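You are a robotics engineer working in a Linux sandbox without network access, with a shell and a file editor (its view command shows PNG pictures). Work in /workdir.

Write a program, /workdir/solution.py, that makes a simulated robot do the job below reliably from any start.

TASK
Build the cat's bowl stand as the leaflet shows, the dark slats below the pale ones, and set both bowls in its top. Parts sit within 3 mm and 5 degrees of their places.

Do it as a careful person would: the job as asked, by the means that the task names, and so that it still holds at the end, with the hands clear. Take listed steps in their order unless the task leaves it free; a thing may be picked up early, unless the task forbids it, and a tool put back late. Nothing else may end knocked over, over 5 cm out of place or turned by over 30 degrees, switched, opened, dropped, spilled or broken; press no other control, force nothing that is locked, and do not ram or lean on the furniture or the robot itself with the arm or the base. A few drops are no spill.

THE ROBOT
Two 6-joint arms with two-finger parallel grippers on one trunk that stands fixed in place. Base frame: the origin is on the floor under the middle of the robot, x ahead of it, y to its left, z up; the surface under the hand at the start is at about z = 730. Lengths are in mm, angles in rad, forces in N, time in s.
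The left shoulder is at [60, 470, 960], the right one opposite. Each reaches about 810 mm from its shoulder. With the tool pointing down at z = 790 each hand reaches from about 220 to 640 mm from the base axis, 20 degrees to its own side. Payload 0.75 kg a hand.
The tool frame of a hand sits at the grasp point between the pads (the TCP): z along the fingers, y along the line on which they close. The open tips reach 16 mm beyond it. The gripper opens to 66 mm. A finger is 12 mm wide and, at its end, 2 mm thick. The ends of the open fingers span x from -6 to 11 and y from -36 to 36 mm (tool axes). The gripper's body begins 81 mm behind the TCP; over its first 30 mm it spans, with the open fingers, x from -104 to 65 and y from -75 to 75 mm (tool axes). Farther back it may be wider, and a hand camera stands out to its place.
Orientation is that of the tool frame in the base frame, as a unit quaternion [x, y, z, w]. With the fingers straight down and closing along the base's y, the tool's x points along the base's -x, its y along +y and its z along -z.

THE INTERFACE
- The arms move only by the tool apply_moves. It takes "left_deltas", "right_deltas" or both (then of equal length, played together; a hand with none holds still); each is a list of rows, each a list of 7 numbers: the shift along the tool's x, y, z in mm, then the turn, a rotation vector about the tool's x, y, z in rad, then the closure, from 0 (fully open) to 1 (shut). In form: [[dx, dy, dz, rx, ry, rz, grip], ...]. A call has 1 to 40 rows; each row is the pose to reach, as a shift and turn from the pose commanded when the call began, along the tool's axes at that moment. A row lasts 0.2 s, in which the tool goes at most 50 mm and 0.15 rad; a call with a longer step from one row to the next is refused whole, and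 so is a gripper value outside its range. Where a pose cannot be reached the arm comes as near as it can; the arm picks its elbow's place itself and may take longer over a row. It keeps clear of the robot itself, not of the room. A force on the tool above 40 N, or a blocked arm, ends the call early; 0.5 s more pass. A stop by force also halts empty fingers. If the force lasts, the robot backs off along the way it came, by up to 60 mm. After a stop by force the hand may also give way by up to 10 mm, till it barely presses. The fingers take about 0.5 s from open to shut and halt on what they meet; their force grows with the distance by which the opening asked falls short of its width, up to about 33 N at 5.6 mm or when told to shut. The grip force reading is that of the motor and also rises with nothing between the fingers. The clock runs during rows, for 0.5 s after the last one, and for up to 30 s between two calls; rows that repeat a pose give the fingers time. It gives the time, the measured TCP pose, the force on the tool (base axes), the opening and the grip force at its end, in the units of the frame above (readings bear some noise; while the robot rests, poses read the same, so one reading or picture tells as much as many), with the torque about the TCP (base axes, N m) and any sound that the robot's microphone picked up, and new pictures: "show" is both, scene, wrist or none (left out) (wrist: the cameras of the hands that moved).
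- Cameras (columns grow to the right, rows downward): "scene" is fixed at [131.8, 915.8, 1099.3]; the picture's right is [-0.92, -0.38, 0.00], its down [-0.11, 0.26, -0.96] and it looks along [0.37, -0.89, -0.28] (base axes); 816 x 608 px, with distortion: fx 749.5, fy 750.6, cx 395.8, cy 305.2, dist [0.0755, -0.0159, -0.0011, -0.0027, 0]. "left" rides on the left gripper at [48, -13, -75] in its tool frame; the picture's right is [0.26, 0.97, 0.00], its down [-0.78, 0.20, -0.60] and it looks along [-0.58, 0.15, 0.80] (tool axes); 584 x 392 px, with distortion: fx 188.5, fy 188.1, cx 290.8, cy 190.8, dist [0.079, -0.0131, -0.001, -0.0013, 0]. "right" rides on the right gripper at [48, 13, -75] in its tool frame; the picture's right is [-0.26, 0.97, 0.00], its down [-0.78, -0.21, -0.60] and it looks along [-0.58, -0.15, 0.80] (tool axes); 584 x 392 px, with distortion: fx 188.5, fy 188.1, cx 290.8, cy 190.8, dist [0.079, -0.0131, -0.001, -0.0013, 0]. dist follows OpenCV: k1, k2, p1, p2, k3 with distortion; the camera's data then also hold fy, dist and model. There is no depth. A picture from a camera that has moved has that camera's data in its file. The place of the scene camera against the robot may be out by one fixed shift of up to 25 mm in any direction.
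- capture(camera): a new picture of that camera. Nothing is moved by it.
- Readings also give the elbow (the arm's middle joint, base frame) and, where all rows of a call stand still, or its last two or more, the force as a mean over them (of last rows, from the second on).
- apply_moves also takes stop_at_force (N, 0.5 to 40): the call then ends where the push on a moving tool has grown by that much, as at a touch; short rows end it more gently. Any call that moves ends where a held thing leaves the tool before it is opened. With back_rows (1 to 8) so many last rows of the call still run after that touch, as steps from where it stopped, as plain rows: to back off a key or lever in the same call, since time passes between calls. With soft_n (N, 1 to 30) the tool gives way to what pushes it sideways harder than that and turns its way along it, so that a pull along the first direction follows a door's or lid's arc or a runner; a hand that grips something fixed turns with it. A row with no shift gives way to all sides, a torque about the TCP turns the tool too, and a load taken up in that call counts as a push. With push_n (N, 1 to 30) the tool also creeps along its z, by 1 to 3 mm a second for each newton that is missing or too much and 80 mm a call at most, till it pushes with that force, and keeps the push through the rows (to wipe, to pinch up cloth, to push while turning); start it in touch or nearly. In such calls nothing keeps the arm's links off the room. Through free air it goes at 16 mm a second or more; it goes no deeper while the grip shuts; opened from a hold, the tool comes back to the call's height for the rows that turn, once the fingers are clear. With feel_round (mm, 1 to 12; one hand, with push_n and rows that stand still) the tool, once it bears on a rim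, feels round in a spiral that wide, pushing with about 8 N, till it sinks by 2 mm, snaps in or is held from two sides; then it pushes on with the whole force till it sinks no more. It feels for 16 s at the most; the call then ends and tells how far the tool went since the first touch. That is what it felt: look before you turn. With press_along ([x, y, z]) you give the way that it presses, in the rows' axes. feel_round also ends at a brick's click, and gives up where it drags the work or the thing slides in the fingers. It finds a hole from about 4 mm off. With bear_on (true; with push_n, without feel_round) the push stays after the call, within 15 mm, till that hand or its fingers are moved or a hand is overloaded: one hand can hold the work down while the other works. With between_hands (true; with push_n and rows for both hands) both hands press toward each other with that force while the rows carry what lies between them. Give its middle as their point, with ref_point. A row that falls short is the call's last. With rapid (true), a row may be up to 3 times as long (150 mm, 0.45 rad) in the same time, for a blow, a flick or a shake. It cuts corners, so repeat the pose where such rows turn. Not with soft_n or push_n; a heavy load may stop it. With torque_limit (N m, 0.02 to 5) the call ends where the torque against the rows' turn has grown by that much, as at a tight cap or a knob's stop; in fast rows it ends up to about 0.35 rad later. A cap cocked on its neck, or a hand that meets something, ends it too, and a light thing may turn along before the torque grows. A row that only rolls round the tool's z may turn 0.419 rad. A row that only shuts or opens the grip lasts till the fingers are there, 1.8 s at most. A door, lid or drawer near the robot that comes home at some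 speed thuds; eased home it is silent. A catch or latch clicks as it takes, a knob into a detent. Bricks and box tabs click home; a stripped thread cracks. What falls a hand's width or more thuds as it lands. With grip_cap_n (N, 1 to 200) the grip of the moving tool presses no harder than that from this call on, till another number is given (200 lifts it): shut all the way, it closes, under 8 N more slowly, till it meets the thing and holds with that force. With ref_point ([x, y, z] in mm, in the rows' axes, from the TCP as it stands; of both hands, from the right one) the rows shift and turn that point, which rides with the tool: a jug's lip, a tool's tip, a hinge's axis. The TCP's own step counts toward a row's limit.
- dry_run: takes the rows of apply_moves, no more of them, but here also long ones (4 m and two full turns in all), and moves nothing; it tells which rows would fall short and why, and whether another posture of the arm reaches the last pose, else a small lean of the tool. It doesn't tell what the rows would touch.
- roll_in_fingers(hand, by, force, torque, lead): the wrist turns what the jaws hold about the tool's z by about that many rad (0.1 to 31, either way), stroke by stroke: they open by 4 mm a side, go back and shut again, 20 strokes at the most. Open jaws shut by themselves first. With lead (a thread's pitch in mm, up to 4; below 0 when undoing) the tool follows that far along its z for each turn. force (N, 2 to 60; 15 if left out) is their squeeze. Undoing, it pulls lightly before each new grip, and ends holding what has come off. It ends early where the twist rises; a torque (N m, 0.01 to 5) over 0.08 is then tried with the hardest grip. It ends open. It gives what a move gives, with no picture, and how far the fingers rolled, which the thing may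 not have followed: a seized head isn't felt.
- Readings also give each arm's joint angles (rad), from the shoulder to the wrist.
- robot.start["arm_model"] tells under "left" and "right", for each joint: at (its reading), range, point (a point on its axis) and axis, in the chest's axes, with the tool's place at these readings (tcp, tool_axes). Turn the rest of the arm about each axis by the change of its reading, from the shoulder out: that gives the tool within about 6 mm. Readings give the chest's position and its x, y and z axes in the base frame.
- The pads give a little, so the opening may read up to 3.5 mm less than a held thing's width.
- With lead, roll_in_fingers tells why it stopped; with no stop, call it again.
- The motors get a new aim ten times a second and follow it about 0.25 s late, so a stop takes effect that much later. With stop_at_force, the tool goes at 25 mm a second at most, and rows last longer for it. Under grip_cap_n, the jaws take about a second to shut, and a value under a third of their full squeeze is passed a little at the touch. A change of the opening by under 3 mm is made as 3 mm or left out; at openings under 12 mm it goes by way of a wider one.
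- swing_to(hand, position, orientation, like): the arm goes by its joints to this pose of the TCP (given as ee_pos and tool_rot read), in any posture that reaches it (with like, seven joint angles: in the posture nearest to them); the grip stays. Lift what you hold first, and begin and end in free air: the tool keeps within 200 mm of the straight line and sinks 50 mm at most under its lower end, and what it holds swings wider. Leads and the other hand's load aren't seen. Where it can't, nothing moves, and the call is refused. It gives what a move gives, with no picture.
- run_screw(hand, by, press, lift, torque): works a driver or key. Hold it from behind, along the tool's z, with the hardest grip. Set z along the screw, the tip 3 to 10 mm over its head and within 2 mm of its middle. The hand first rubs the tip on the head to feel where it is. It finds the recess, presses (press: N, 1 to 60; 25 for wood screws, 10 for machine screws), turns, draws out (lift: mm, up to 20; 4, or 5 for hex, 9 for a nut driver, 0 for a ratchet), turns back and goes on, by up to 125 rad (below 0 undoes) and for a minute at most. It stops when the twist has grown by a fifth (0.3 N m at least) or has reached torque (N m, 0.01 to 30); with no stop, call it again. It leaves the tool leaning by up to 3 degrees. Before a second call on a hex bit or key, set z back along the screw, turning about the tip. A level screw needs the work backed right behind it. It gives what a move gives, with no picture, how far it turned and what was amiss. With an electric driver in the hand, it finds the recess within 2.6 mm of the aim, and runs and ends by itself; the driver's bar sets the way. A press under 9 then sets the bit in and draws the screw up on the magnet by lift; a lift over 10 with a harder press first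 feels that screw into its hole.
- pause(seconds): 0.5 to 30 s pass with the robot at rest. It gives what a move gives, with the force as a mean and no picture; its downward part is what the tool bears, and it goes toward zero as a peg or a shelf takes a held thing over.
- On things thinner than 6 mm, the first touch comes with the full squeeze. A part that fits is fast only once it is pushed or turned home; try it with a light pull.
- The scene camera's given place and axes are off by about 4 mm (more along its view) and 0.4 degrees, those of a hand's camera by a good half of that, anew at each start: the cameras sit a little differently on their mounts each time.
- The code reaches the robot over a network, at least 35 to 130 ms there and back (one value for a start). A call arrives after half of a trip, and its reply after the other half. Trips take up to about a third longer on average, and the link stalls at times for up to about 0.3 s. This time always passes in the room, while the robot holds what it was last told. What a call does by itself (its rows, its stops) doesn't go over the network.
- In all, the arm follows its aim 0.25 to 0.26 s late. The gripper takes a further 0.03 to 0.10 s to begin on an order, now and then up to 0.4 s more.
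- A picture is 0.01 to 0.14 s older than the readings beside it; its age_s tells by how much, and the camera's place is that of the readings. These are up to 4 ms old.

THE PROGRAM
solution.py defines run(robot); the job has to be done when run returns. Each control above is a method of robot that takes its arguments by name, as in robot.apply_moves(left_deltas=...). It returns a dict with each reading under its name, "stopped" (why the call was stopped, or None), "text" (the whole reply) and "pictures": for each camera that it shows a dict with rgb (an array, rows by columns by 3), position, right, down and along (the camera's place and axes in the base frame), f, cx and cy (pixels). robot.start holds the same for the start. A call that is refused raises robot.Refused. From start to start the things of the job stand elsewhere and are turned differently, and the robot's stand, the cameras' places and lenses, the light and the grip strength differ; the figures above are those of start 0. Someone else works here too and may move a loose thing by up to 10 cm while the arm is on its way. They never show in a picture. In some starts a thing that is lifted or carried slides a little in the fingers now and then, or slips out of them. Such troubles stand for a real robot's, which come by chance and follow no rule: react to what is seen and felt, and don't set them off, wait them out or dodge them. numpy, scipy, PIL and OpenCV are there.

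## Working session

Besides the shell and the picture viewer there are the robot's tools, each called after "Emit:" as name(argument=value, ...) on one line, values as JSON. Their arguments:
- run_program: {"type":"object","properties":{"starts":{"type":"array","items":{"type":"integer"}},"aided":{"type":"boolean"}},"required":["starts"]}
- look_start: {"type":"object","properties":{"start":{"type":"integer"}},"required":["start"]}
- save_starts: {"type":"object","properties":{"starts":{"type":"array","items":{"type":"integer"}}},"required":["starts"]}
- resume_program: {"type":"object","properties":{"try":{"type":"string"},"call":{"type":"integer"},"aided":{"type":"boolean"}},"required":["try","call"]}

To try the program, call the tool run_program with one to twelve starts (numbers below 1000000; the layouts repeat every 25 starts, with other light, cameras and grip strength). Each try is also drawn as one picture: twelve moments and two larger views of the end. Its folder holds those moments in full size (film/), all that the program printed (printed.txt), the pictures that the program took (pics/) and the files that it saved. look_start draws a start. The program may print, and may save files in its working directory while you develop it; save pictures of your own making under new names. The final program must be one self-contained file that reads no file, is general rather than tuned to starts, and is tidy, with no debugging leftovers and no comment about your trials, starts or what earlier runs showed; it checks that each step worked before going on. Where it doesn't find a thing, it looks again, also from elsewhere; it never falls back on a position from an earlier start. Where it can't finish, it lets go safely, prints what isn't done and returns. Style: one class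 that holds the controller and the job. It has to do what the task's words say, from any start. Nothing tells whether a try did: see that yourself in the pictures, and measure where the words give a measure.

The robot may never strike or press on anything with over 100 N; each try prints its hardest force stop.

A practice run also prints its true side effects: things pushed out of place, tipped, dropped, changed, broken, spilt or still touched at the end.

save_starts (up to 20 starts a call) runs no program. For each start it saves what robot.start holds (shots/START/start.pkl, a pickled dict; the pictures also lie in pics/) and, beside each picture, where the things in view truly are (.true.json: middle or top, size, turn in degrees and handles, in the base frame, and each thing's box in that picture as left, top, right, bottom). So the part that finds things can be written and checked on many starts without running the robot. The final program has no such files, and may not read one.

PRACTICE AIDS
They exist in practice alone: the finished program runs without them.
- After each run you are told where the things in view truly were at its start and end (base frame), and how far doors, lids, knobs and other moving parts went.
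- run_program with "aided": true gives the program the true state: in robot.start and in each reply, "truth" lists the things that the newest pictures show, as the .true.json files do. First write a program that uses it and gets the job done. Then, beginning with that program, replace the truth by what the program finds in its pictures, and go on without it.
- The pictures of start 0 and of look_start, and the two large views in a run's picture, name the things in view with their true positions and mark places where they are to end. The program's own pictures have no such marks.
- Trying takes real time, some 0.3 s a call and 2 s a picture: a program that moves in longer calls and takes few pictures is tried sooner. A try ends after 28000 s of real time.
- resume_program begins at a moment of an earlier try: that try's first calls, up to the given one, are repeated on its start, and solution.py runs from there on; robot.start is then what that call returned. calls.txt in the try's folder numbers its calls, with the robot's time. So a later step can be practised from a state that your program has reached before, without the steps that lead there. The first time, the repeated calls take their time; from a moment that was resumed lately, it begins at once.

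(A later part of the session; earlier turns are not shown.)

```bash
cd /workdir; wc -l dev/*.py | tail -30
```

```text
    22 dev/t43.py
    25 dev/t44.py
    22 dev/t45.py
    16 dev/t46.py
    11 dev/t47.py
    12 dev/t48.py
    20 dev/t49.py
    20 dev/t50.py
    21 dev/t51.py
    10 dev/t52.py
     7 dev/t53.py
     9 dev/t54.py
    11 dev/t55.py
    17 dev/t56.py
     7 dev/t57.py
     8 dev/t58.py
    10 dev/t59.py
    46 dev/t6.py
     8 dev/t60.py
    16 dev/t61.py
    17 dev/t62.py
    14 dev/t63.py
     8 dev/t64.py
     8 dev/t65.py
    11 dev/t9.py
    12 dev/tr.py
   116 dev/tracer.py
   756 dev/vis.py
   471 dev/work.py
  7663 total
```

```bash
cd /workdir/dev; cat plan.py
```

```text
# ---------------------------------------------------------------- grasps and seats

PINCH = np.array([3.5, 0, 10])  # where the pads press, in the tool's frame
VIEW_EDGE = 52.0  # how far along the tool's x a hand camera sees what the hand holds


def pinches(points, headings, leans, roll=0):
    """Tool poses for all these pinch points (x runs along the heading), headings and leans, in degrees."""
    tools = pose(points)[:, None] @ spin(EX, rad(roll)) @ tool_at((0, 0, 0), 0.0, rad(leans)) @ pose(-PINCH)
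    return (spin(EZ, rad(headings))[:, None, None] @ tools).reshape(-1, 4, 4)


def edge_pinches(places):
    """Tool poses that pinch a slab edge to edge, at these places along it."""
    level = spin(EY, np.pi / 2) @ pinches([(x, 0, 1.5) for x in places], [90, 270], range(-32, 33, 8))
    return np.concatenate([level @ pose(PINCH) @ spin(EX, roll) @ pose(-PINCH) for roll in rad([-11, 0, 11])])


def handle(shape, grasps, width, twins, reach=np.inf, sight=6.0):
    """Tell a shape its grasps, the fingers' gap, and the turns that leave it alike.

    A grasp costs more as it lies off the shape's middle, by 1 at the reach, and as more of the shape lies
    behind the hand camera's view, by the worth of its sight.
    """
    pinch = carry(grasps, PINCH[None])[:, 0]
    unseen = np.mean(carry(inverse(grasps), shape.points)[..., 0] > VIEW_EDGE, 1)
    shape.grasps, shape.width, shape.twins = grasps, width, np.array(twins)
    shape.grasp_cost = np.sum((pinch / reach) ** 2, 1) + sight * (unseen - unseen.min()) + \
        0.3 * (np.sum(pinch * grasps[:, :3, 2], 1) > 0)


HALF_TURNS = [np.eye(4), *spin(np.eye(3), np.pi)]
SLAT_GRASPS = pinches([(x, 0, z) for x in range(-110, 111, 10) for z in (1, 8)], [90, 270], range(-60, 61, 5))
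handle(LEG, pinches([(x, 0, z) for x in (-9.5, -5, 0, 5, 9.5) for z in (-27, -18, -7, 7, 18, 27)], [0, 90, 180, 270],
                    np.arange(-180, 180, 7.5)), 28.0, [np.eye(4), spin(unit([1, 1, 0]), np.pi)], (7, 7, 26))
handle(DARK_SLAT, SLAT_GRASPS, 8.0, HALF_TURNS, (90, 90, 9))
handle(PALE_SLAT, SLAT_GRASPS, 8.0, HALF_TURNS, (90, 90, 9))
handle(PANEL, pinches([(x, 0, z) for x in range(-20, 21, 10) for z in (10, 20)], [90, 270], range(-60, 61, 5)),
       8.0, HALF_TURNS, (25, 25, 22))
handle(TOP, pinches([(-0.7, 0, -2)], [0, 180], range(-45, 46, 3)), 29.0, HALF_TURNS, sight=0)
# The outer finger slants from the bowl's flange to its wall; in any other grasp the bowl would swing.
handle(BOWL, np.concatenate([pinches([(0, 47.2 * side, -8.0)], range(0, 360, 15), range(-30, 26, 5), -32 * side)
                             for side in (-1, 1)]), 9.0, spin(EZ, rad(np.arange(0, 360, 15))))

# A slab that has fallen flat can only be taken by its edges; the panel near an end, to leave room for the other hand.
DARK_SLAT.edge_grasps = PALE_SLAT.edge_grasps = edge_pinches(range(-115, 116, 23))
PANEL.edge_grasps = edge_pinches((-32, 32))
# The ways to set the ends of the shut fingers on a point.
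TAPS = tool_at((0, 0, 0), rad(np.arange(0, 360, 15))[:, None], rad(np.arange(0, 50, 5))).reshape(-1, 4, 4) @ \
    pose([-PINCH[0], 0, -16])


def touches(middle, way, depth=9.0, slope=0.25):
    """Tool poses in which the shut fingers reach into a bowl and touch its wall, along the way from its middle."""
    sections = np.linspace(*FINGER[:2], 120)
    corners = np.array([(x, y, z) for z, x0, x1, _, half in sections for x, y in product((x0, x1), (-half, half))])
    tools = shifted(TAPS, -depth * EZ)
    points = carry(tools, corners)
    wall = np.where(points[..., 2] < 0, BOWL_MOUTH + slope * points[..., 2], 1e3)
    strokes = np.sqrt(wall ** 2 - (points @ np.cross(EZ, way)) ** 2) - points @ way
    return shifted(tools, middle + np.outer(strokes.min(1), way))


def squared(in_hand):
    """The nearest pose of a flat-faced part that lies flat between the pads."""
    across = in_hand[:3, :3] @ np.round(in_hand[1, :3])
    flat = pose(PINCH, turn(np.cross(across, EY))) @ pose(-PINCH) @ in_hand
    return shifted(flat, -flat[1, 3] * EY)


def slips(tool, in_hand):
    """Where a held part would be after sliding down or tipping between the pads."""
    down = -unit(tool[2, :3] * (1, 0, 1))
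    return [tool @ pose(PINCH + slide * down) @ spin(EY, rad(tip)) @ pose(-PINCH) @ in_hand
            for slide, tip in ((12, 0), (24, 0), (34, 0), (4, 18), (4, -18))]


def spot(name, shape, base, at, yaw=0, entry=0.0, drop=0.0, attitude=np.eye(4)):
    """A place for a part on a base. The part meets its holes entry mm above it, and may be let go drop mm early."""
    return Record(name=name, shape=shape, base=base, local=pose(at) @ spin(EZ, rad(yaw)) @ attitude, entry=entry,
                  drop=drop, part=None)


def seats_on(plinth):
    """The leaflet's steps in their order; in each, the far seats come first."""
    rows, ends = (('far', 1), ('near', -1)), (('right', -1), ('left', 1))
    return [[spot(f'{row} {end} leg', LEG, plinth, (60 * x, 140 * y, 42), 180 * (y > 0) + 90 * (x != y), 15)
             for row, x in rows for end, y in ends],
            [spot(f'{row} dark slat', DARK_SLAT, plinth, (60 * x, 0, 26), 0, 64, 48) for row, x in rows],
            [spot(f'{row} pale slat', PALE_SLAT, plinth, (60 * x, 0, 58), 0, 32, 20) for row, x in rows],
            [spot(f'{end} end panel', PANEL, plinth, (0, 140 * y, 41.5), 90, 64, 30) for end, y in ends],
            [spot('top', TOP, plinth, (0, 0, 82), 0, 15)],
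            [spot(f'{end} bowl', BOWL, plinth, (0, 66 * y, 91), 0, 40, 30) for end, y in ends]]


def stops_on(rack, shape):
    """Where a part can stand on the rack, to be taken again by another grasp or by the other hand."""
    if shape is LEG:
        return [spot('rack', LEG, rack, (*at, 40), yaw, 15) for at in RACK_HOLES for yaw in (0, 90, 180, 270)] + \
            [spot('rack', LEG, rack, (0, y, 22), attitude=spin(EX, np.pi / 2) @ spin(EZ, roll))
             for y in (-72, 0, 72) for roll in rad([0, 90, 180, 270])]
    height = 8 - shape.bounds[0, 2]
    return [spot('rack', shape, rack, (0, y, height)) for y in (-72, -36, 0, 36, 72) if shape is not TOP]


def where(place):
    return place.base.pose @ place.local


def misfit(part, place):
    """How far each of the part's corners is from where the place wants it."""
    corners = box_points(part.shape.bounds)
    return carry(part.pose, corners) - carry(where(place), corners)


def entered(part, place):
    return misfit(part, place)[:, 2].max() < place.entry - 3.5


def sits(part, place):
    """Whether the part is in the place, in any of its poses that look alike."""
    return any((np.abs(misfit(thing(part.shape, twin), place)) < (5, 5, 2.8)).all()
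               for twin in part.pose @ part.shape.twins)
```

```bash
cd /workdir/dev; cat work.py
```

```text
    # ------------------------------------------------------------ planning

    def room(self, part, margin, slack=SLACK, cost=0.0, stretch=0.0, width=None):
        """What a hand that is about this part has to keep clear of, by the margin."""
        others, width = [body for body in self.things if body is not part], width or part.shape.width
        opening = min(width + slack, WIDEST)
        return Record(tight=relief(others, self.ground, margin), wide=relief(others, self.ground, 6), cost=cost,
                      width=width, opening=opening, hand=hand_points(opening), stretch=stretch)

    def efforts(self, arm, tools, room, drop=0.0, blind=1.0):
        """How awkward these poses are for a hand that may stop drop mm above them; infinite where impossible."""
        cost, lift = np.full(tools.shape[:-2], np.inf), np.zeros(tools.shape[:-2])
        fine = (tools[..., 2, 2] < -0.4) & (np.abs(tools[..., 2, 1]) < 0.75)
        fine[fine] = self.reachable(arm, shifted(tools[fine], (drop + 28) * EZ), room.stretch)
        lift[fine] = np.maximum(-headroom(room.tight, tools[fine], room.hand), 0)
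        tools = shifted(tools, lift[..., None] * EZ)
        fine[fine] = (lift[fine] <= drop + room.stretch) & self.reachable(arm, tools[fine], room.stretch)
        tools = tools[fine]
        q, span = self.motor_angles(arm, tools)
        slant = 2 * (1 + tools[:, 2, 2]) + 2 * blind * np.maximum(tools[:, 2, 0], 0)
        crowding = lift[fine] / 12 + np.clip(-headroom(room.wide, tools, room.hand) / 6, 0, 1)
        strain = np.maximum(span / 15 - 38.3, 0) + 4 * np.maximum(np.abs(q[:, 4] - 1.15) - 0.55, 0) + \
            np.maximum(np.abs(q[:, 5]) - 2.4, 0) + \
            np.clip((230 - tools[:, 0, 3] + arm.tool * tools[:, 0, 2]) / 30, 0, 1.5)
        unlike = np.sum(((tools[:, None] - arm.shunned) / (0.3, 0.3, 0.3, 50)) ** 2, (2, 3))
        cost[fine] = slant + crowding + strain + 3 * np.exp(-unlike).sum(1)
        return cost

    def vacant(self, part, places):
        """Those of the places where no other loose part is in this one's way."""
        others = [body for body in self.things if not body.seat and not among(body, (part, self.plinth, self.rack))]
        heights = relief(others, 0, 3)
        return [place for place in places
                if among(place.base, self.things) and headroom(heights, where(place), part.shape.points) > 0]

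    def plan(self, part, seat):
        """The first move of the best way from where a part is, at rest or held, to a seat; None if there is none."""
        shape, arms = part.shape, list(self.arms.values())
        holder = next((arm for arm in arms if arm.held is part), None)
        room = self.room(part, 2)
        tighter = self.room(part, 1, stretch=STRETCH) if holder else self.room(part, 0, 4, STOPOVER, STRETCH)
        if not self.vacant(part, [seat]):
            return None
        goals, stops = [(seat, 0.0)], self.vacant(part, stops_on(self.rack, shape))

        def moves(arm, grasps, space):
            """For each grasp, the cost of the cheapest goal to carry the part to, and which that is."""
            costs = np.array([self.efforts(arm, where(goal) @ grasps, space, goal.drop, 1.0 if goal is seat else 0.3)
                              + rest for goal, rest in goals])
            return costs.min(0), costs.argmin(0)

        def first_move(place, onward, spaces):
            options = []
            for arm, (cost, choice) in zip(arms, onward):
                rows = np.flatnonzero(np.isfinite(cost))
                for space in spaces if len(rows) else ():
                    tools = (place @ shape.twins)[:, None] @ shape.grasps[rows]
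                    total = self.efforts(arm, tools, space, blind=0.3) + (cost + shape.grasp_cost)[rows] + space.cost
                    twin, k = np.unravel_index(total.argmin(), total.shape)
                    options.append(Record(cost=total[twin, k], arm=arm, twin=shape.twins[twin], room=space,
                                          grasp=shape.grasps[rows[k]], goal=goals[choice[rows[k]]][0], slid=None))
            return min(options, key=lambda option: option.cost, default=Record(cost=np.inf))

        for stopovers in range(3):
            onward = [moves(arm, shape.grasps, room) for arm in arms]
            if holder:
                cost, choice = moves(holder, inverse(holder.in_hand @ shape.twins), tighter)
                k = cost.argmin()
                best = Record(cost=cost[k], arm=holder, twin=shape.twins[k], goal=goals[choice[k]][0])
            else:
                best = first_move(part.pose, onward, (room, tighter))
            if best.cost < STOPOVER * (stopovers + 1) + 1 or holder and best.goal is seat and np.isfinite(best.cost):
                break
            goals = [(seat, 0.0)] + [(stop, STOPOVER + first_move(where(stop), onward, (room,)).cost) for stop in stops]
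        if not np.isfinite(best.cost) and among(shape, SLABS):
            best = self.plan_passing(holder, onward[holder is arms[0]][0]) if holder else self.plan_fallen(part)
        best.part, best.seat = part, seat
        return best if np.isfinite(best.cost) else None

    def easiest(self, place, grasps, costs, room):
        """The easiest of these grasps, each with its own cost, on a part in this place."""
        arms = list(self.arms.values())
        costs = np.array([self.efforts(arm, place @ grasps, room) for arm in arms]) + costs
        side, k = np.unravel_index(costs.argmin(), costs.shape)
        return Record(cost=costs[side, k], arm=arms[side], twin=np.eye(4), grasp=grasps[k], room=room, slid=None)

    def plan_fallen(self, part):
        """The best way to take a fallen slab by its edges, or else to push it to where that can be done."""
        shape = part.shape
        if abs(part.pose[2, 0]) < 0.4:
            return Record(cost=np.inf)
        part.pose = shifted(part.pose, max(BOARD + shape.width / 2 - part.pose[2, 3], 0) * EZ)
        grasps = (shape.twins[:, None] @ shape.edge_grasps).reshape(-1, 4, 4)
        costs = 8 * np.abs(grasps[:, 1, 2]) + (grasps[:, 1, 3] / 80) ** 2 + 6 * np.abs(grasps[:, 0, 1])
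        room, tighter = (self.room(part, margin, slack, stretch=STRETCH, width=2 * shape.bounds[1, 2])
                         for margin, slack in ((2, 10), (0, 7)))
        for space in (room, tighter):
            move = self.easiest(part.pose, grasps, costs, space)
            if np.isfinite(move.cost):
                return move
        pushes = (self.plan_push(part, edge, lambda place: np.isfinite(self.easiest(place, grasps, costs, room).cost))
                  for edge in np.array([EY, -EY, EZ, -EZ]) * shape.bounds[1])
        return min(pushes, key=lambda move: move.cost)

    def plan_push(self, part, edge, handy):
        """The best way to push a fallen slab by this point of its edge, till it lies flat in a handy place."""
        lying, points = part.pose, np.clip(part.shape.points, *(part.shape.bounds + np.outer([5, -5], EY + EZ)))
        room = self.room(part, 1, 0, stretch=STRETCH, width=1)
        way = -unit(lying[:3, :3] @ edge * (1, 1, 0))
        flat = lying @ spin(EY, np.arctan(lying[2, 2] / -lying[2, 0]))
        flat = shifted(flat, (carry(lying, points)[:, 2].min() - carry(flat, points)[:, 2].min() + 1) * EZ)
        tools = shifted(TAPS, lying[:3, 3] + lying[:3, :3] @ edge - RUN_UP * way - 1.5 * EZ)
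        at_first = min(headroom(room.tight, lying, points), 0)
        for stroke in np.outer(np.arange(20, 220, 15), way):
            if headroom(room.tight, shifted(lying, stroke), points) < at_first - 4:
                break
            if headroom(room.tight, shifted(flat, stroke), points) > -4 and handy(shifted(flat, stroke - 12 * way)):
                path = shifted(tools, np.linspace(0, stroke + RUN_UP * way, 6)[:, None])
                costs = np.array([self.efforts(arm, path, room, blind=0.3).max(0) for arm in self.arms.values()])
                costs += np.linalg.norm(stroke) / 40 + 4 * (1 + tools[:, 2, 2]) - np.abs(tools[:, :3, 1] @ way)
                side, k = np.unravel_index(costs.argmin(), costs.shape)
                return Record(cost=costs[side, k], arm=list(self.arms.values())[side], twin=np.eye(4), room=room,
                              grasp=inverse(lying) @ tools[k], slid=shifted(flat, stroke))
        return Record(cost=np.inf)

    def plan_passing(self, giver, onward):
        """The best way for the other hand to take a slab over by its faces, given what each grasp costs after that."""
        taker, shape, room = self.other(giver), giver.held.shape, self.room(giver.held, 2)
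        meeting = pose(MEETING) @ spin(EX, giver.side * np.pi / 4) @ spin(EZ, np.pi / 2)
        offers = meeting @ inverse(giver.in_hand @ shape.twins)
        costs = self.efforts(giver, offers, room) + np.where(giver.side * offers[:, 1, 2] < 0, 0, np.inf)
        twin = costs.argmin()
        hand = [thing(piece, offers[twin]) for piece in (PALM, finger_shape(giver.opening + SLACK))]
        costs = costs[twin] + self.efforts(taker, meeting @ shape.grasps, room) + shape.grasp_cost + onward
        for k in np.argsort(costs)[:np.isfinite(costs).sum()]:
            if not any(inside(carry(meeting @ shape.grasps[k], room.hand), body, 9).any() for body in hand):
                return Record(cost=costs[k], arm=taker, twin=shape.twins[twin], grasp=shape.grasps[k], room=room,
                              meeting=meeting)
        return Record(cost=np.inf)

    def choose(self, step):
        """The next move for a step: on with the part in work, else with one that lies, else the easiest."""
        held = [arm.held for arm in self.arms.values() if arm.held]
        for seat in step:
            loose = [body for body in self.things if body.shape is seat.shape and not body.seat]
            groups = [held] if held else [[body for body in loose if body is self.last],
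                                          [body for body in loose if abs(body.pose[2, 2]) < 0.9], loose]
            for parts in () if seat.part else groups:
                moves = [move for move in (self.plan(part, seat) for part in parts if among(part, loose)) if move]
                if moves:
                    return min(moves, key=lambda move: move.cost)
        for part in [] if held else loose:
            self.forget(part)
        raise Trouble(f'no {step[0].shape.name} is found within reach')

    # ------------------------------------------------------------ handling

    @staticmethod
    def way_out(tool):
        """The way up that runs between the fingers."""
        return unit(EZ - tool[2, 1] * tool[:3, 1])

    def approach(self, move):
        """Go over a part and look closely; returns whether the plan holds: neither it nor a neighbour has moved."""
        arm, part = move.arm, move.part
        self.park(self.other(arm))
        planned = part.pose = part.pose @ move.twin
        hover = shifted(planned @ move.grasp, 50 * self.way_out(planned @ move.grasp))
        self.travel(arm, shifted(hover, max(5 - headroom(self.heights(arm, 4), hover, hand_points(WIDEST)), 0) * EZ))
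        views = self.pictures([arm])
        if not self.look(views, part, 4):
            self.find_again(part)
            return False
        turned = part.shape is LEG and self.turn_grooves(views, part, 5 + 10 * self.replans)
        change = gap(part.pose, planned)
        moved = max(np.linalg.norm(change[:3]), 15 * np.linalg.norm(change[3:])) > 4 + self.replans
        holds = not (turned or moved or self.stale and self.replans < 3)
        self.replans = 0 if holds else self.replans + 1
        self.tick_off()
        return holds and not part.seat

    def pick(self, move):
        """Take a part up."""
        arm, part = move.arm, move.part
        if not self.close_on(move, self.way_out(part.pose @ move.grasp)):
            self.let_go(arm, move.room.opening)
            self.find_again(part)
            raise Trouble(f'the fingers missed the {part.shape.name}')
        arm.origin = part.pose
        self.withdraw(arm, 40 * EZ)
        self.watch(self.pictures([arm], scene=False))

    def push(self, move):
        """Push a fallen slab to a freer place with the shut fingers."""
        arm, part, before = move.arm, move.part, move.part.pose
        tool, stroke = arm.bias @ before @ move.grasp, gap(move.slid, before)[:3] * (1, 1, 0)
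        way, length = unit(stroke), np.linalg.norm(stroke) + RUN_UP - 4
        self.set_grip(arm, 0)
        self.lower(arm, shifted(tool, 20 * EZ))
        self.lower(arm, tool, free=False)
        stages = shifted(tool, np.outer(np.linspace(0, length, int(length / 14) + 2), way))
        for start, goal in zip(stages, stages[1:]):
            self.follow(arm, self.line(arm, goal, 7, start)[1:], free=False)
            if gap(goal, self.true_tool(arm))[:3] @ way > 6:
                break
        part.pose = shifted(move.slid, gap(self.true_tool(arm), stages[-1])[:3] @ way * way)
        self.withdraw(arm, 55 * EZ - 8 * way)
        self.set_grip(arm, WIDEST)
        self.find_again(part)
        if np.linalg.norm(gap(part.pose, before)[:3]) < 4:
            raise Trouble(f'the {part.shape.name} does not slide')

    def pass_on(self, move):
        """Hand a slab over in the air."""
        giver, taker = self.other(move.arm), move.arm
        giver.in_hand = giver.in_hand @ move.twin
        offer, take = move.meeting @ inverse(giver.in_hand), move.meeting @ move.grasp
        self.park(taker)
        for arm, tool in ((giver, offer), (taker, take)):
            self.travel(arm, shifted(tool, 90 * self.way_out(tool)))
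        self.lower(giver, offer, self.way_out(offer))
        way = self.way_out(take)
        self.lower(taker, shifted(take, 55 * way), way)
        self.watch(self.pictures([giver, taker]))
        if not self.close_on(move, way):
            self.let_go(taker, move.room.opening)
            raise Trouble(f'the {move.part.shape.name} could not be passed on')
        taker.origin = where(stops_on(self.rack, move.part.shape)[2])
        self.let_go(giver, WIDEST)
        self.watch(self.pictures([taker]))

    def close_on(self, move, way):
        """Go in to the grasp and shut the fingers; returns whether they hold the part there.

        The top hangs level only by the very middle of its bridge, where that is narrowest.
        """
        arm, part, room = move.arm, move.part, move.room
        tool = arm.bias @ part.pose @ move.grasp
        self.set_grip(arm, room.opening)
        self.lower(arm, shifted(tool, 26 * way), way)
        for attempt, along in enumerate((0, -2, 2, 0)):
            if attempt:
                self.set_grip(arm, room.opening)
            self.lower(arm, shifted(tool, along * np.cross(tool[:3, 1], way)), way, free=False)
            if gap(self.true_tool(arm), tool)[:3] @ way > 5.5:
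                return False
            self.set_grip(arm, 0)
            if part.shape is not TOP or arm.opening < room.width + 0.85:
                break
        if abs(arm.opening + 1 - room.width) < 4.5:
            arm.held, arm.grasp, arm.in_hand = part, move.grasp, inverse(self.seen_tool(arm)) @ part.pose
            arm.in_hand[1, 3] = inverse(move.grasp)[1, 3]
        return arm.held is part

    def let_go(self, arm, opening):
        self.relax(arm)
        arm.held = None
        self.set_grip(arm, max(opening, arm.opening + 6))
        self.withdraw(arm, 55 * self.way_out(self.true_tool(arm)))
        self.set_grip(arm, WIDEST)

    def set_down(self, arm):
        """Give up a grasp: set the part gently where it came from or on the rack, whichever is handier."""
        part, room = arm.held, self.room(arm.held, 1)
        grasp = arm.grasp if part.shape is TOP else inverse(arm.in_hand)
        stops = [where(stop) for stop in self.vacant(part, stops_on(self.rack, part.shape)) if not stop.entry]
        tools = np.array([arm.origin, *stops])[:, None] @ part.shape.twins @ grasp
        costs = self.efforts(arm, tools, room, blind=0.3)
        costs[0] = np.minimum(costs[0] + 3, 100)
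        costs += np.linalg.norm(gap(tools, self.true_tool(arm)) * np.repeat([0.01, 3], 3), axis=-1)
        tool = tools[np.unravel_index(costs.argmin(), costs.shape)]
        if np.linalg.norm(gap(tool, self.true_tool(arm))[:2]) > 20:
            self.park(self.other(arm))
            self.travel(arm, shifted(tool, 45 * EZ))
        for height in [*np.arange(min(gap(self.true_tool(arm), tool)[2] - 8, 40), 3, -8), -1]:
            self.lower(arm, shifted(tool, height * EZ), free=False)
            if gap(self.true_tool(arm), tool)[2] > height + 4.5:
                break
        self.let_go(arm, room.opening)
        part.pose = tool @ inverse(grasp)
        self.find_again(part)

    def find_again(self, part):
        """Look for a part near where it was thought to be, and forget it if it is not there."""
        views = self.examine(part)
        if not self.look(views, part, 12):
            self.forget(part)
            raise Trouble(f'the {part.shape.name} is not where it was')
        if part.shape is LEG:
            self.turn_grooves(views, part, 2)

    def carry_to(self, arm, goal, height, free=True):
        """Lower the held part to a height over its goal; returns whether it got there."""
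        arm.aim = arm.bias @ shifted(where(goal), height * EZ) @ inverse(arm.in_hand)
        if not self.reachable(arm, arm.aim, STRETCH + 2):
            raise Trouble(f'the {goal.name} is out of reach with this grasp')
        self.lower(arm, arm.aim, free=free)
        return misfit(arm.held, goal)[:, 2].max() < height + 6

    def sweep_across(self, arm, goal):
        """Keep a part that has caught on a rim lightly pressed, and move it across its holes.

        A hand that is held up is also thrust away from its shoulder, so it is drawn back as well.
        """
        part, last = arm.held, arm.aim
        step = leverage(gap(last, part.pose)[:3]) @ (gap(where(goal), part.pose) * (2, 2, 0, 0, 0, 2))
        step[:3] += 0.2 * gap(self.true_tool(arm), last)[2] * unit((arm.shoulder - last[:3, 3]) * (1, 1, 0)) - 2 * EZ
        arm.aim = nudge(last, step)
        self.follow(arm, self.line(arm, arm.aim, 2, last)[1:], free=False)

    def thread(self, eyes, goal):
        """Bring the held part into the mouth of its holes or grooves; returns whether it went in."""
        arm = eyes[0]
        self.watch(self.pictures(eyes, scene=False))
        self.carry_to(arm, goal, goal.entry - 8, free=False)
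        for sweeps in range(4):
            self.watch(self.pictures(eyes))
            if entered(arm.held, goal) or sweeps == 3 or np.abs(misfit(arm.held, goal).mean(0)[:2]).max() > 5:
                break
            self.sweep_across(arm, goal)
        if arm.held.shape is PANEL and entered(arm.held, goal):
            # With one end caught on a leg it would tip in the fingers, which shows plainly farther down.
            self.carry_to(arm, goal, goal.entry - 18, free=False)
            self.watch(self.pictures(eyes))
        return entered(arm.held, goal)

    def insert(self, eyes, goal, room):
        """Lower the held part to its goal as far as the fingers have room, trying anew where it catches."""
        arm = eyes[0]
        for _ in range(3):
            self.watch(self.pictures(eyes))
            if self.carry_to(arm, goal, goal.entry + 7) and (not goal.entry or self.thread(eyes, goal)):
                lift = -headroom(room.tight, where(goal) @ inverse(arm.in_hand), room.hand)
                lift = np.clip(lift, -2, max(goal.entry - 8, 3))
                for height in [*np.arange(goal.entry - 28, lift + 4, -20), lift]:
                    if not self.carry_to(arm, goal, height, free=False):
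                        break
                if not goal.entry or entered(arm.held, goal):
                    return
            self.withdraw(arm, (goal.entry + 22 - misfit(arm.held, goal)[:, 2].min()) * EZ)
        raise Trouble(f'the {goal.name} does not go in')

    def put(self, move):
        """Set the held part down at the move's goal, and check where it is then."""
        arm, part, goal = move.arm, move.part, move.goal
        arm.in_hand, other, eyes = arm.in_hand @ move.twin, self.other(arm), [arm]
        self.park(other)
        self.travel(arm, shifted(where(goal), (goal.entry + 24) * EZ) @ inverse(arm.in_hand))
        if goal.entry and not among(part.shape, (LEG, BOWL)):
            ends = carry(part.pose, np.outer([-0.9, 0, 0.9], part.shape.bounds[1] * EY))
            long = part.shape is not PANEL
            target = ends[np.argmax(other.side * ends[:, 1]) if long else 1]
            distances = (190 if long else 260, 340, 420)
            eyes += [other] * any(self.point_camera(other, part, target, distance) for distance in distances)
        room = self.room(part, 1)
        self.insert(eyes, goal, room)
        self.let_go(arm, room.opening)
        part.pose = where(goal)
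        views = self.pictures(eyes)
        if not self.look(views, part, 5) or not sits(part, goal) or \
                part.shape is LEG and self.turn_grooves(views, part, -5):
            self.find_again(part)
        self.tick_off()
        if goal is move.seat and not goal.part:
            raise Trouble(f'the {goal.name} does not sit right')
        if part.shape is BOWL and part.seat:
            self.centre(arm, part)

    def off_centre(self, arm, bowl):
        """The level way from a seated bowl to the middle of its hole, as this hand sees it."""
        bowl.pose = where(bowl.seat)
        self.conclude(self.adjust(self.pictures([arm]), [(bowl, spread((2, 2, 0.15), 0.15))]), bowl)
        return gap(where(bowl.seat), bowl.pose)[:3] * (1, 1, 0)

    def centre(self, arm, bowl):
        """Nudge a seated bowl till it is seen in the middle of its hole."""
        lookout, off = self.true_tool(arm), self.off_centre(arm, bowl)
        pushes = 0
        while np.linalg.norm(off) > NUDGE + 0.1 * pushes:
            if pushes == 6:
                bowl.seat.part = bowl.seat = None
                raise Trouble('the bowl does not stay in the middle of its hole')
            self.push_bowl(bowl, off)
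            self.park(self.other(arm))
            self.travel(arm, lookout)
            off, pushes = self.off_centre(arm, bowl), pushes + 1

    def push_bowl(self, bowl, shift):
        """Shift a seated bowl a little, from inside, with the shut fingers."""
        way, room, arms = unit(shift), self.room(bowl, 1), list(self.arms.values())
        tools = touches(bowl.pose[:3, 3] + shift, way)
        costs = np.array([self.efforts(arm, tools, room, 15, 0.3) + self.parked(arm) for arm in arms])
        side, k = np.unravel_index((costs - 2 * tools[:, :3, 2] @ way).argmin(), costs.shape)
        if not np.isfinite(costs[side, k]):
            raise Trouble('the bowl cannot be reached in its hole')
        arm = arms[side]
        self.park(self.other(arm))
        self.travel(arm, shifted(tools[k], 45 * EZ - 12 * way))
        self.off_centre(arm, bowl)
        tool = arm.bias @ touches(bowl.pose[:3, 3] + shift, way)[k]
        self.set_grip(arm, 0)
        self.lower(arm, shifted(tool, -12 * way))
        self.lower(arm, tool, -way, free=False)
        self.withdraw(arm, 40 * EZ - 20 * way)
        self.set_grip(arm, WIDEST)

    def tick_off(self):
        """Count the seats as filled in which a part is seen to sit."""
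        for seat in self.seats:
            for part in self.things:
                if part.shape is seat.shape and not part.seat and not seat.part and sits(part, seat):
                    seat.part, part.seat = part, seat

    # ------------------------------------------------------------ the job

    def empty_hands(self):
        for arm in self.arms.values():
            if arm.held:
                self.set_grip(arm, 0)
                if arm.opening > 3:
                    self.set_down(arm)
                else:
                    self.dropped_at = arm.held.pose[:2, 3]
                    self.forget(arm.held)
                    self.let_go(arm, 30)

    def work(self):
        """Fill the seats in the leaflet's order, till all are done or troubles get too many."""
        troubles, troubled = 0, True
        for _ in range(150):
            step, aim = next((step for step in self.steps if not all(seat.part for seat in step)), None), None
            if step is None:
                return
            try:
                if troubled:
                    troubled = False
                    self.empty_hands()
                    self.stale = bool(self.missing()) or troubles > 1
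                if self.stale and not any(arm.held for arm in self.arms.values()):
                    self.take_stock()
                    continue
                move = self.choose(step)
                self.last = move.part
                if move.arm.held:
                    aim = where(move.goal) @ inverse(move.arm.in_hand @ move.twin)
                    self.put(move)
                    troubles *= move.goal is not move.seat
                elif self.other(move.arm).held:
                    aim = move.meeting @ move.grasp
                    self.pass_on(move)
                else:
                    aim = move.part.pose @ move.twin @ move.grasp
                    if self.approach(move):
                        (self.pick if move.slid is None else self.push)(move)
            except (Trouble, self.robot.Refused) as trouble:
                print('Trying anew, as', trouble)
                troubles, troubled = troubles + 1, True
                if troubles > 8:
                    raise
                if aim is not None:
                    move.arm.shunned = np.vstack([move.arm.shunned, [aim]])

    def build(self):
        for stages in ((self.survey, self.work), (self.empty_hands,), (self.park_both,)):
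            try:
                for stage in stages:
                    stage()
            except (Trouble, self.robot.Refused) as trouble:
                print('Stopped because', trouble)
        undone = [seat.name for seat in self.seats if not seat.part]
        print('Not done: ' + ', '.join(undone) if undone else 'The stand is built and both bowls are in it.')
```

```bash
cd /workdir/dev; cat find.py
```

```text
    # ------------------------------------------------------------ finding the parts

    def area(self):
        """Where on the bench parts may lie."""
        x, y = self.site[:2, 3]
        return (x - 330, x + 230), (y - 560, y + 550)

    def settle(self, views, body, doubt, on_it=()):
        """Move a roughly placed body onto its edges in the views; returns how well it agrees with them."""
        others = [*self.things, *on_it]
        views, known = best_views(views, body, 7, others), belief([body], doubt)
        if not views:
            return 0.0
        seek(views[:5], body, doubt, others, (3, 2.5, 2, 1.5, 1.2))
        fit(views, [body], [known], others, reaches=(3, 2))
        return agreement(body)

    def turn_grooves(self, views, leg, lead=0.0):
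        """Turn a leg by quarters if its grooves fit the views better so, by the lead; returns whether it did."""
        views, others = best_views(views, leg, 7, self.things), [body for body in self.things if body is not leg]
        options = [thing(LEG, leg.pose @ spin(EZ, quarter * np.pi / 2)) for quarter in range(4)]
        for option in options:
            fit(views, [option], [belief([option], spread(1.5, 3))], others, reaches=(2, 2))
        best = max(options, key=lambda option: merit(option) + lead * (option is options[0]))
        if best is not options[0]:
            leg.pose = best.pose
        return best is not options[0]

    def best_of(self, shape, places, *stages):
        """A body in the one of these places that settles best; each stage names views, a shift and an angle."""
        options = [thing(shape, place) for place in places]
        return max(options, key=lambda body: sum(self.settle(views, body, spread(shift, angle, body.pose))
                                                 for views, shift, angle in stages))

    def leg_candidates(self, views, count, fallen):
        """Up to count bodies that may be a leg, with their scores; a fallen one is sought in all headings."""
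        rest = [unexplained(view, self.things) for view in views if fallen]
        for place in orange_rods(views, self.area(), BOARD, count, self.things):
            if fallen:
                starts = [place, *shifted(spin(EY, np.pi / 2), place[:3, 3]) @ spin(EX, rad(np.arange(0, 180, 30)))]
                place = self.best_of(LEG, starts, (rest, 14, (15, 15, 25)), (rest, 5, (6, 6, 15))).pose
            leg = self.best_of(LEG, place @ spin(EZ, rad([0, 30, 60])), (views, (2.5, 2.5, 4), (5, 5, 12)))
            self.turn_grooves(views, leg)
            yield self.settle(views, leg, spread(1.5, 3)), leg

    def dark_places(self, views):
        """A fallen dark slat shows few edges against the bench, so it is placed by the outline of its colour."""
        outlines = [silhouettes(view) for view in views]
        stages = (outlines, (5, 12, 5), (2, 10, 2)), (outlines, (2, 4, 2), (1, 8, 1)), (views, (1, 2, 1), (0.5, 4, 0.5))
        return [self.best_of(DARK_SLAT, [*place @ ROLLS, *shifted(place, -15 * EZ) @ ROLLS], *stages).pose
                for place in dark_bars(views, self.area(), BOARD - 4, self.things)]

    def slab_places(self, views, shape, fallen):
        """Likely poses, best first: as the part is laid out, or in any attitude within the area where it has fallen."""
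        if not fallen:
            headings = [0] if shape is BOWL else np.arange(0, 180, 290 / shape.bounds[1, 1])
            return sweep(views, shape, np.array([BOARD + RESTS[shape.name][0]]), self.area(), attitudes(headings), 60)
        if shape is DARK_SLAT:
            return self.dark_places(views)
        return sweep((unexplained(view, self.things) for view in views), shape, BOARD + np.arange(-4, 140, 5), fallen,
                     attitudes(*FALLS[shape.name]), 90, 3.0 + np.ptp(fallen[1]) / 1000, 2.5)

    def slab_candidates(self, views, shape, count, fallen):
        """Up to count bodies that may be a slab or bowl of this shape, with their scores."""
        tried, floor, beneath = [], self.ground - 12, relief(self.things, self.ground, 3)

        def possible(body, doubt):
            """Whether the body neither sinks into anything nor floats, give or take the doubt."""
            lifted = thing(shape, shifted(body.pose, doubt * EZ))
            return headroom(floor, lifted.pose, shape.points) > 0 and \
                headroom(beneath, body.pose, shape.points) < 20 + doubt and \
                not any(overlap(lifted, other) for other in self.things) and \
                not any(overlap(body, other) for other in tried)

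        for body in (thing(shape, place) for place in self.slab_places(views, shape, fallen)):
            if len(tried) < count and possible(body, 10):
                if fallen and shape is PALE_SLAT:
                    body = self.best_of(shape, body.pose @ ROLLS, (views, (3, 12, 3), (1.5, 10, 1.5)))
                elif fallen and shape is not DARK_SLAT:
                    self.settle(views, body, doubt_of(body, 7))
                score = self.settle(views, body, resting_doubt(body))
                red, green, _ = face_colour(views, body, self.things)
                dark = green < 135 and red > 1.1 * green
                right_wood = among(shape, (TOP, BOWL)) or dark == (shape is DARK_SLAT)
                yield score * possible(body, 4) * right_wood, body
                tried.append(body)

    def plinth_candidates(self, views):
        """Bodies that may be the plinth after it was moved, with their scores; what is built has come along."""
        for place in self.slab_places(views, PLINTH, None)[:15]:
            body = thing(PLINTH, place @ spin(EZ, np.pi * (place[0, 0] < 0)))
            built = [thing(seat.shape, body.pose @ seat.local) for seat in self.seats if seat.part]
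            yield self.settle(views, body, resting_doubt(body), built), body

    def search(self, views, shape, count, fallen):
        """Add up to count bodies of this shape that the views show to the known things; returns whether any is."""
        if shape is LEG:
            options = self.leg_candidates(views, count + 1, fallen)
        elif shape is PLINTH:
            options = self.plinth_candidates(views)
        else:
            fallen = None if shape is RACK else fallen
            options = self.slab_candidates(views, shape, count + (7 if fallen else 3), fallen)
        found, needed = 0, 0.62 if fallen else 0.57
        for score, body in sorted(options, key=lambda item: -item[0]):
            if found < count and score > needed and not any(overlap(body, other) for other in self.things):
                found += 1
                base = next((base for base in (self.plinth, self.rack) if base.shape is shape), None)
                if base:
                    half_turn = spin(EZ, np.pi * (body.pose[0, 0] < 0))
                    base.pose, body = body.pose @ half_turn, base
                self.things.append(body)
                for seat in self.seats:
                    if seat.base is body and seat.part:
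                        seat.part.pose = where(seat)
                        self.things.append(seat.part)
        return found > 0

    def missing(self):
        """The shapes of which some are not accounted for, with their number."""
        counts = [(shape, count - sum(body.shape is shape for body in self.things)) for shape, count in KIT]
        return [(shape, count) for shape, count in counts if count]

    def forget(self, body):
        """Strike out a thing that is not where it was thought to be, with all that is built on it."""
        if body.seat and among(self.plinth, self.things):
            body.seat.part = body.seat = None
        self.stale = True
        self.things = [other for other in self.things
                       if other is not body and not (other.seat and other.seat.base is body)]

    def refit(self, views):
        """Fit all things and the views to each other, and forget what the views do not bear out."""
        held = [arm.held for arm in self.arms.values()]
        for arm in self.arms.values():
            arm.doubt = np.diag(ARM_ERRORS ** 2) / 9
        loose = [body for body in self.things if not body.seat and not among(body, [self.plinth, *held])]
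        for known in self.adjust(views, [(body, resting_doubt(body)) for body in loose]):
            self.learn(known)
        for body in [body for body in self.things if not among(body, held)]:
            needed = 0.7 if body.shape is BOWL else 0.55
            if agreement(body) < needed if among(body, loose) else self.absent(body, 0.4):
                self.forget(body)

    def search_all(self, views):
        """Search the views for all that is missing; the large things first, as they hide others."""
        self.set_ground(BOARD)
        near = [] if self.dropped_at is None else [(0, [(at - 130, at + 130) for at in self.dropped_at])]
        for size, fallen in [(132, None), (0, None), (0, None), *near, (0, self.area())]:
            missing = [(shape, count) for shape, count in self.missing() if shape.bounds[1, 1] > size]
            if any([self.search(views, shape, count, fallen) for shape, count in missing]):
                self.refit(views)
            if not among(self.plinth, self.things):
                break
        self.stale = False

    def take_stock(self):
        """Look over the whole board anew."""
        self.rounds += 1
        self.set_ground(BOARD + 130)
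        views = [view for arm in self.arms.values() for view in self.scan(arm)]
        self.refit(views)
        self.search_all(views)
        self.tick_off()

    def first_views(self):
        """What each camera shows at first. The dark arms hide some of the scene, so they are moved and taken out."""
        *hands, scene = self.pictures(self.arms.values())
        for arm in self.arms.values():
            self.swing(arm, self.motor_angles(arm, self.home(arm))[0])
        scene.rgb, scene.robot = np.maximum(scene.rgb, self.picture('scene').rgb), []
        return [scene, *hands]

    def survey(self):
        """Find the plinth, learn the errors of arms and cameras, and find the parts."""
        for rank, view in product(range(2), self.first_views()):
            views = self.calibrate(self.find_plinth(view)[rank])
            if views:
                break
            self.park_both()
        else:
            raise Trouble('the plinth is not to be seen')
        self.search_all(views)
        scene = self.picture('scene')
        known = belief([scene], spread(12, 0.4))
        aim(scene, self.things, known.doubt)
        fit([scene], self.things, [known])
        self.scene_pose = scene.pose
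        self.even_colours('scene', [scene])
```

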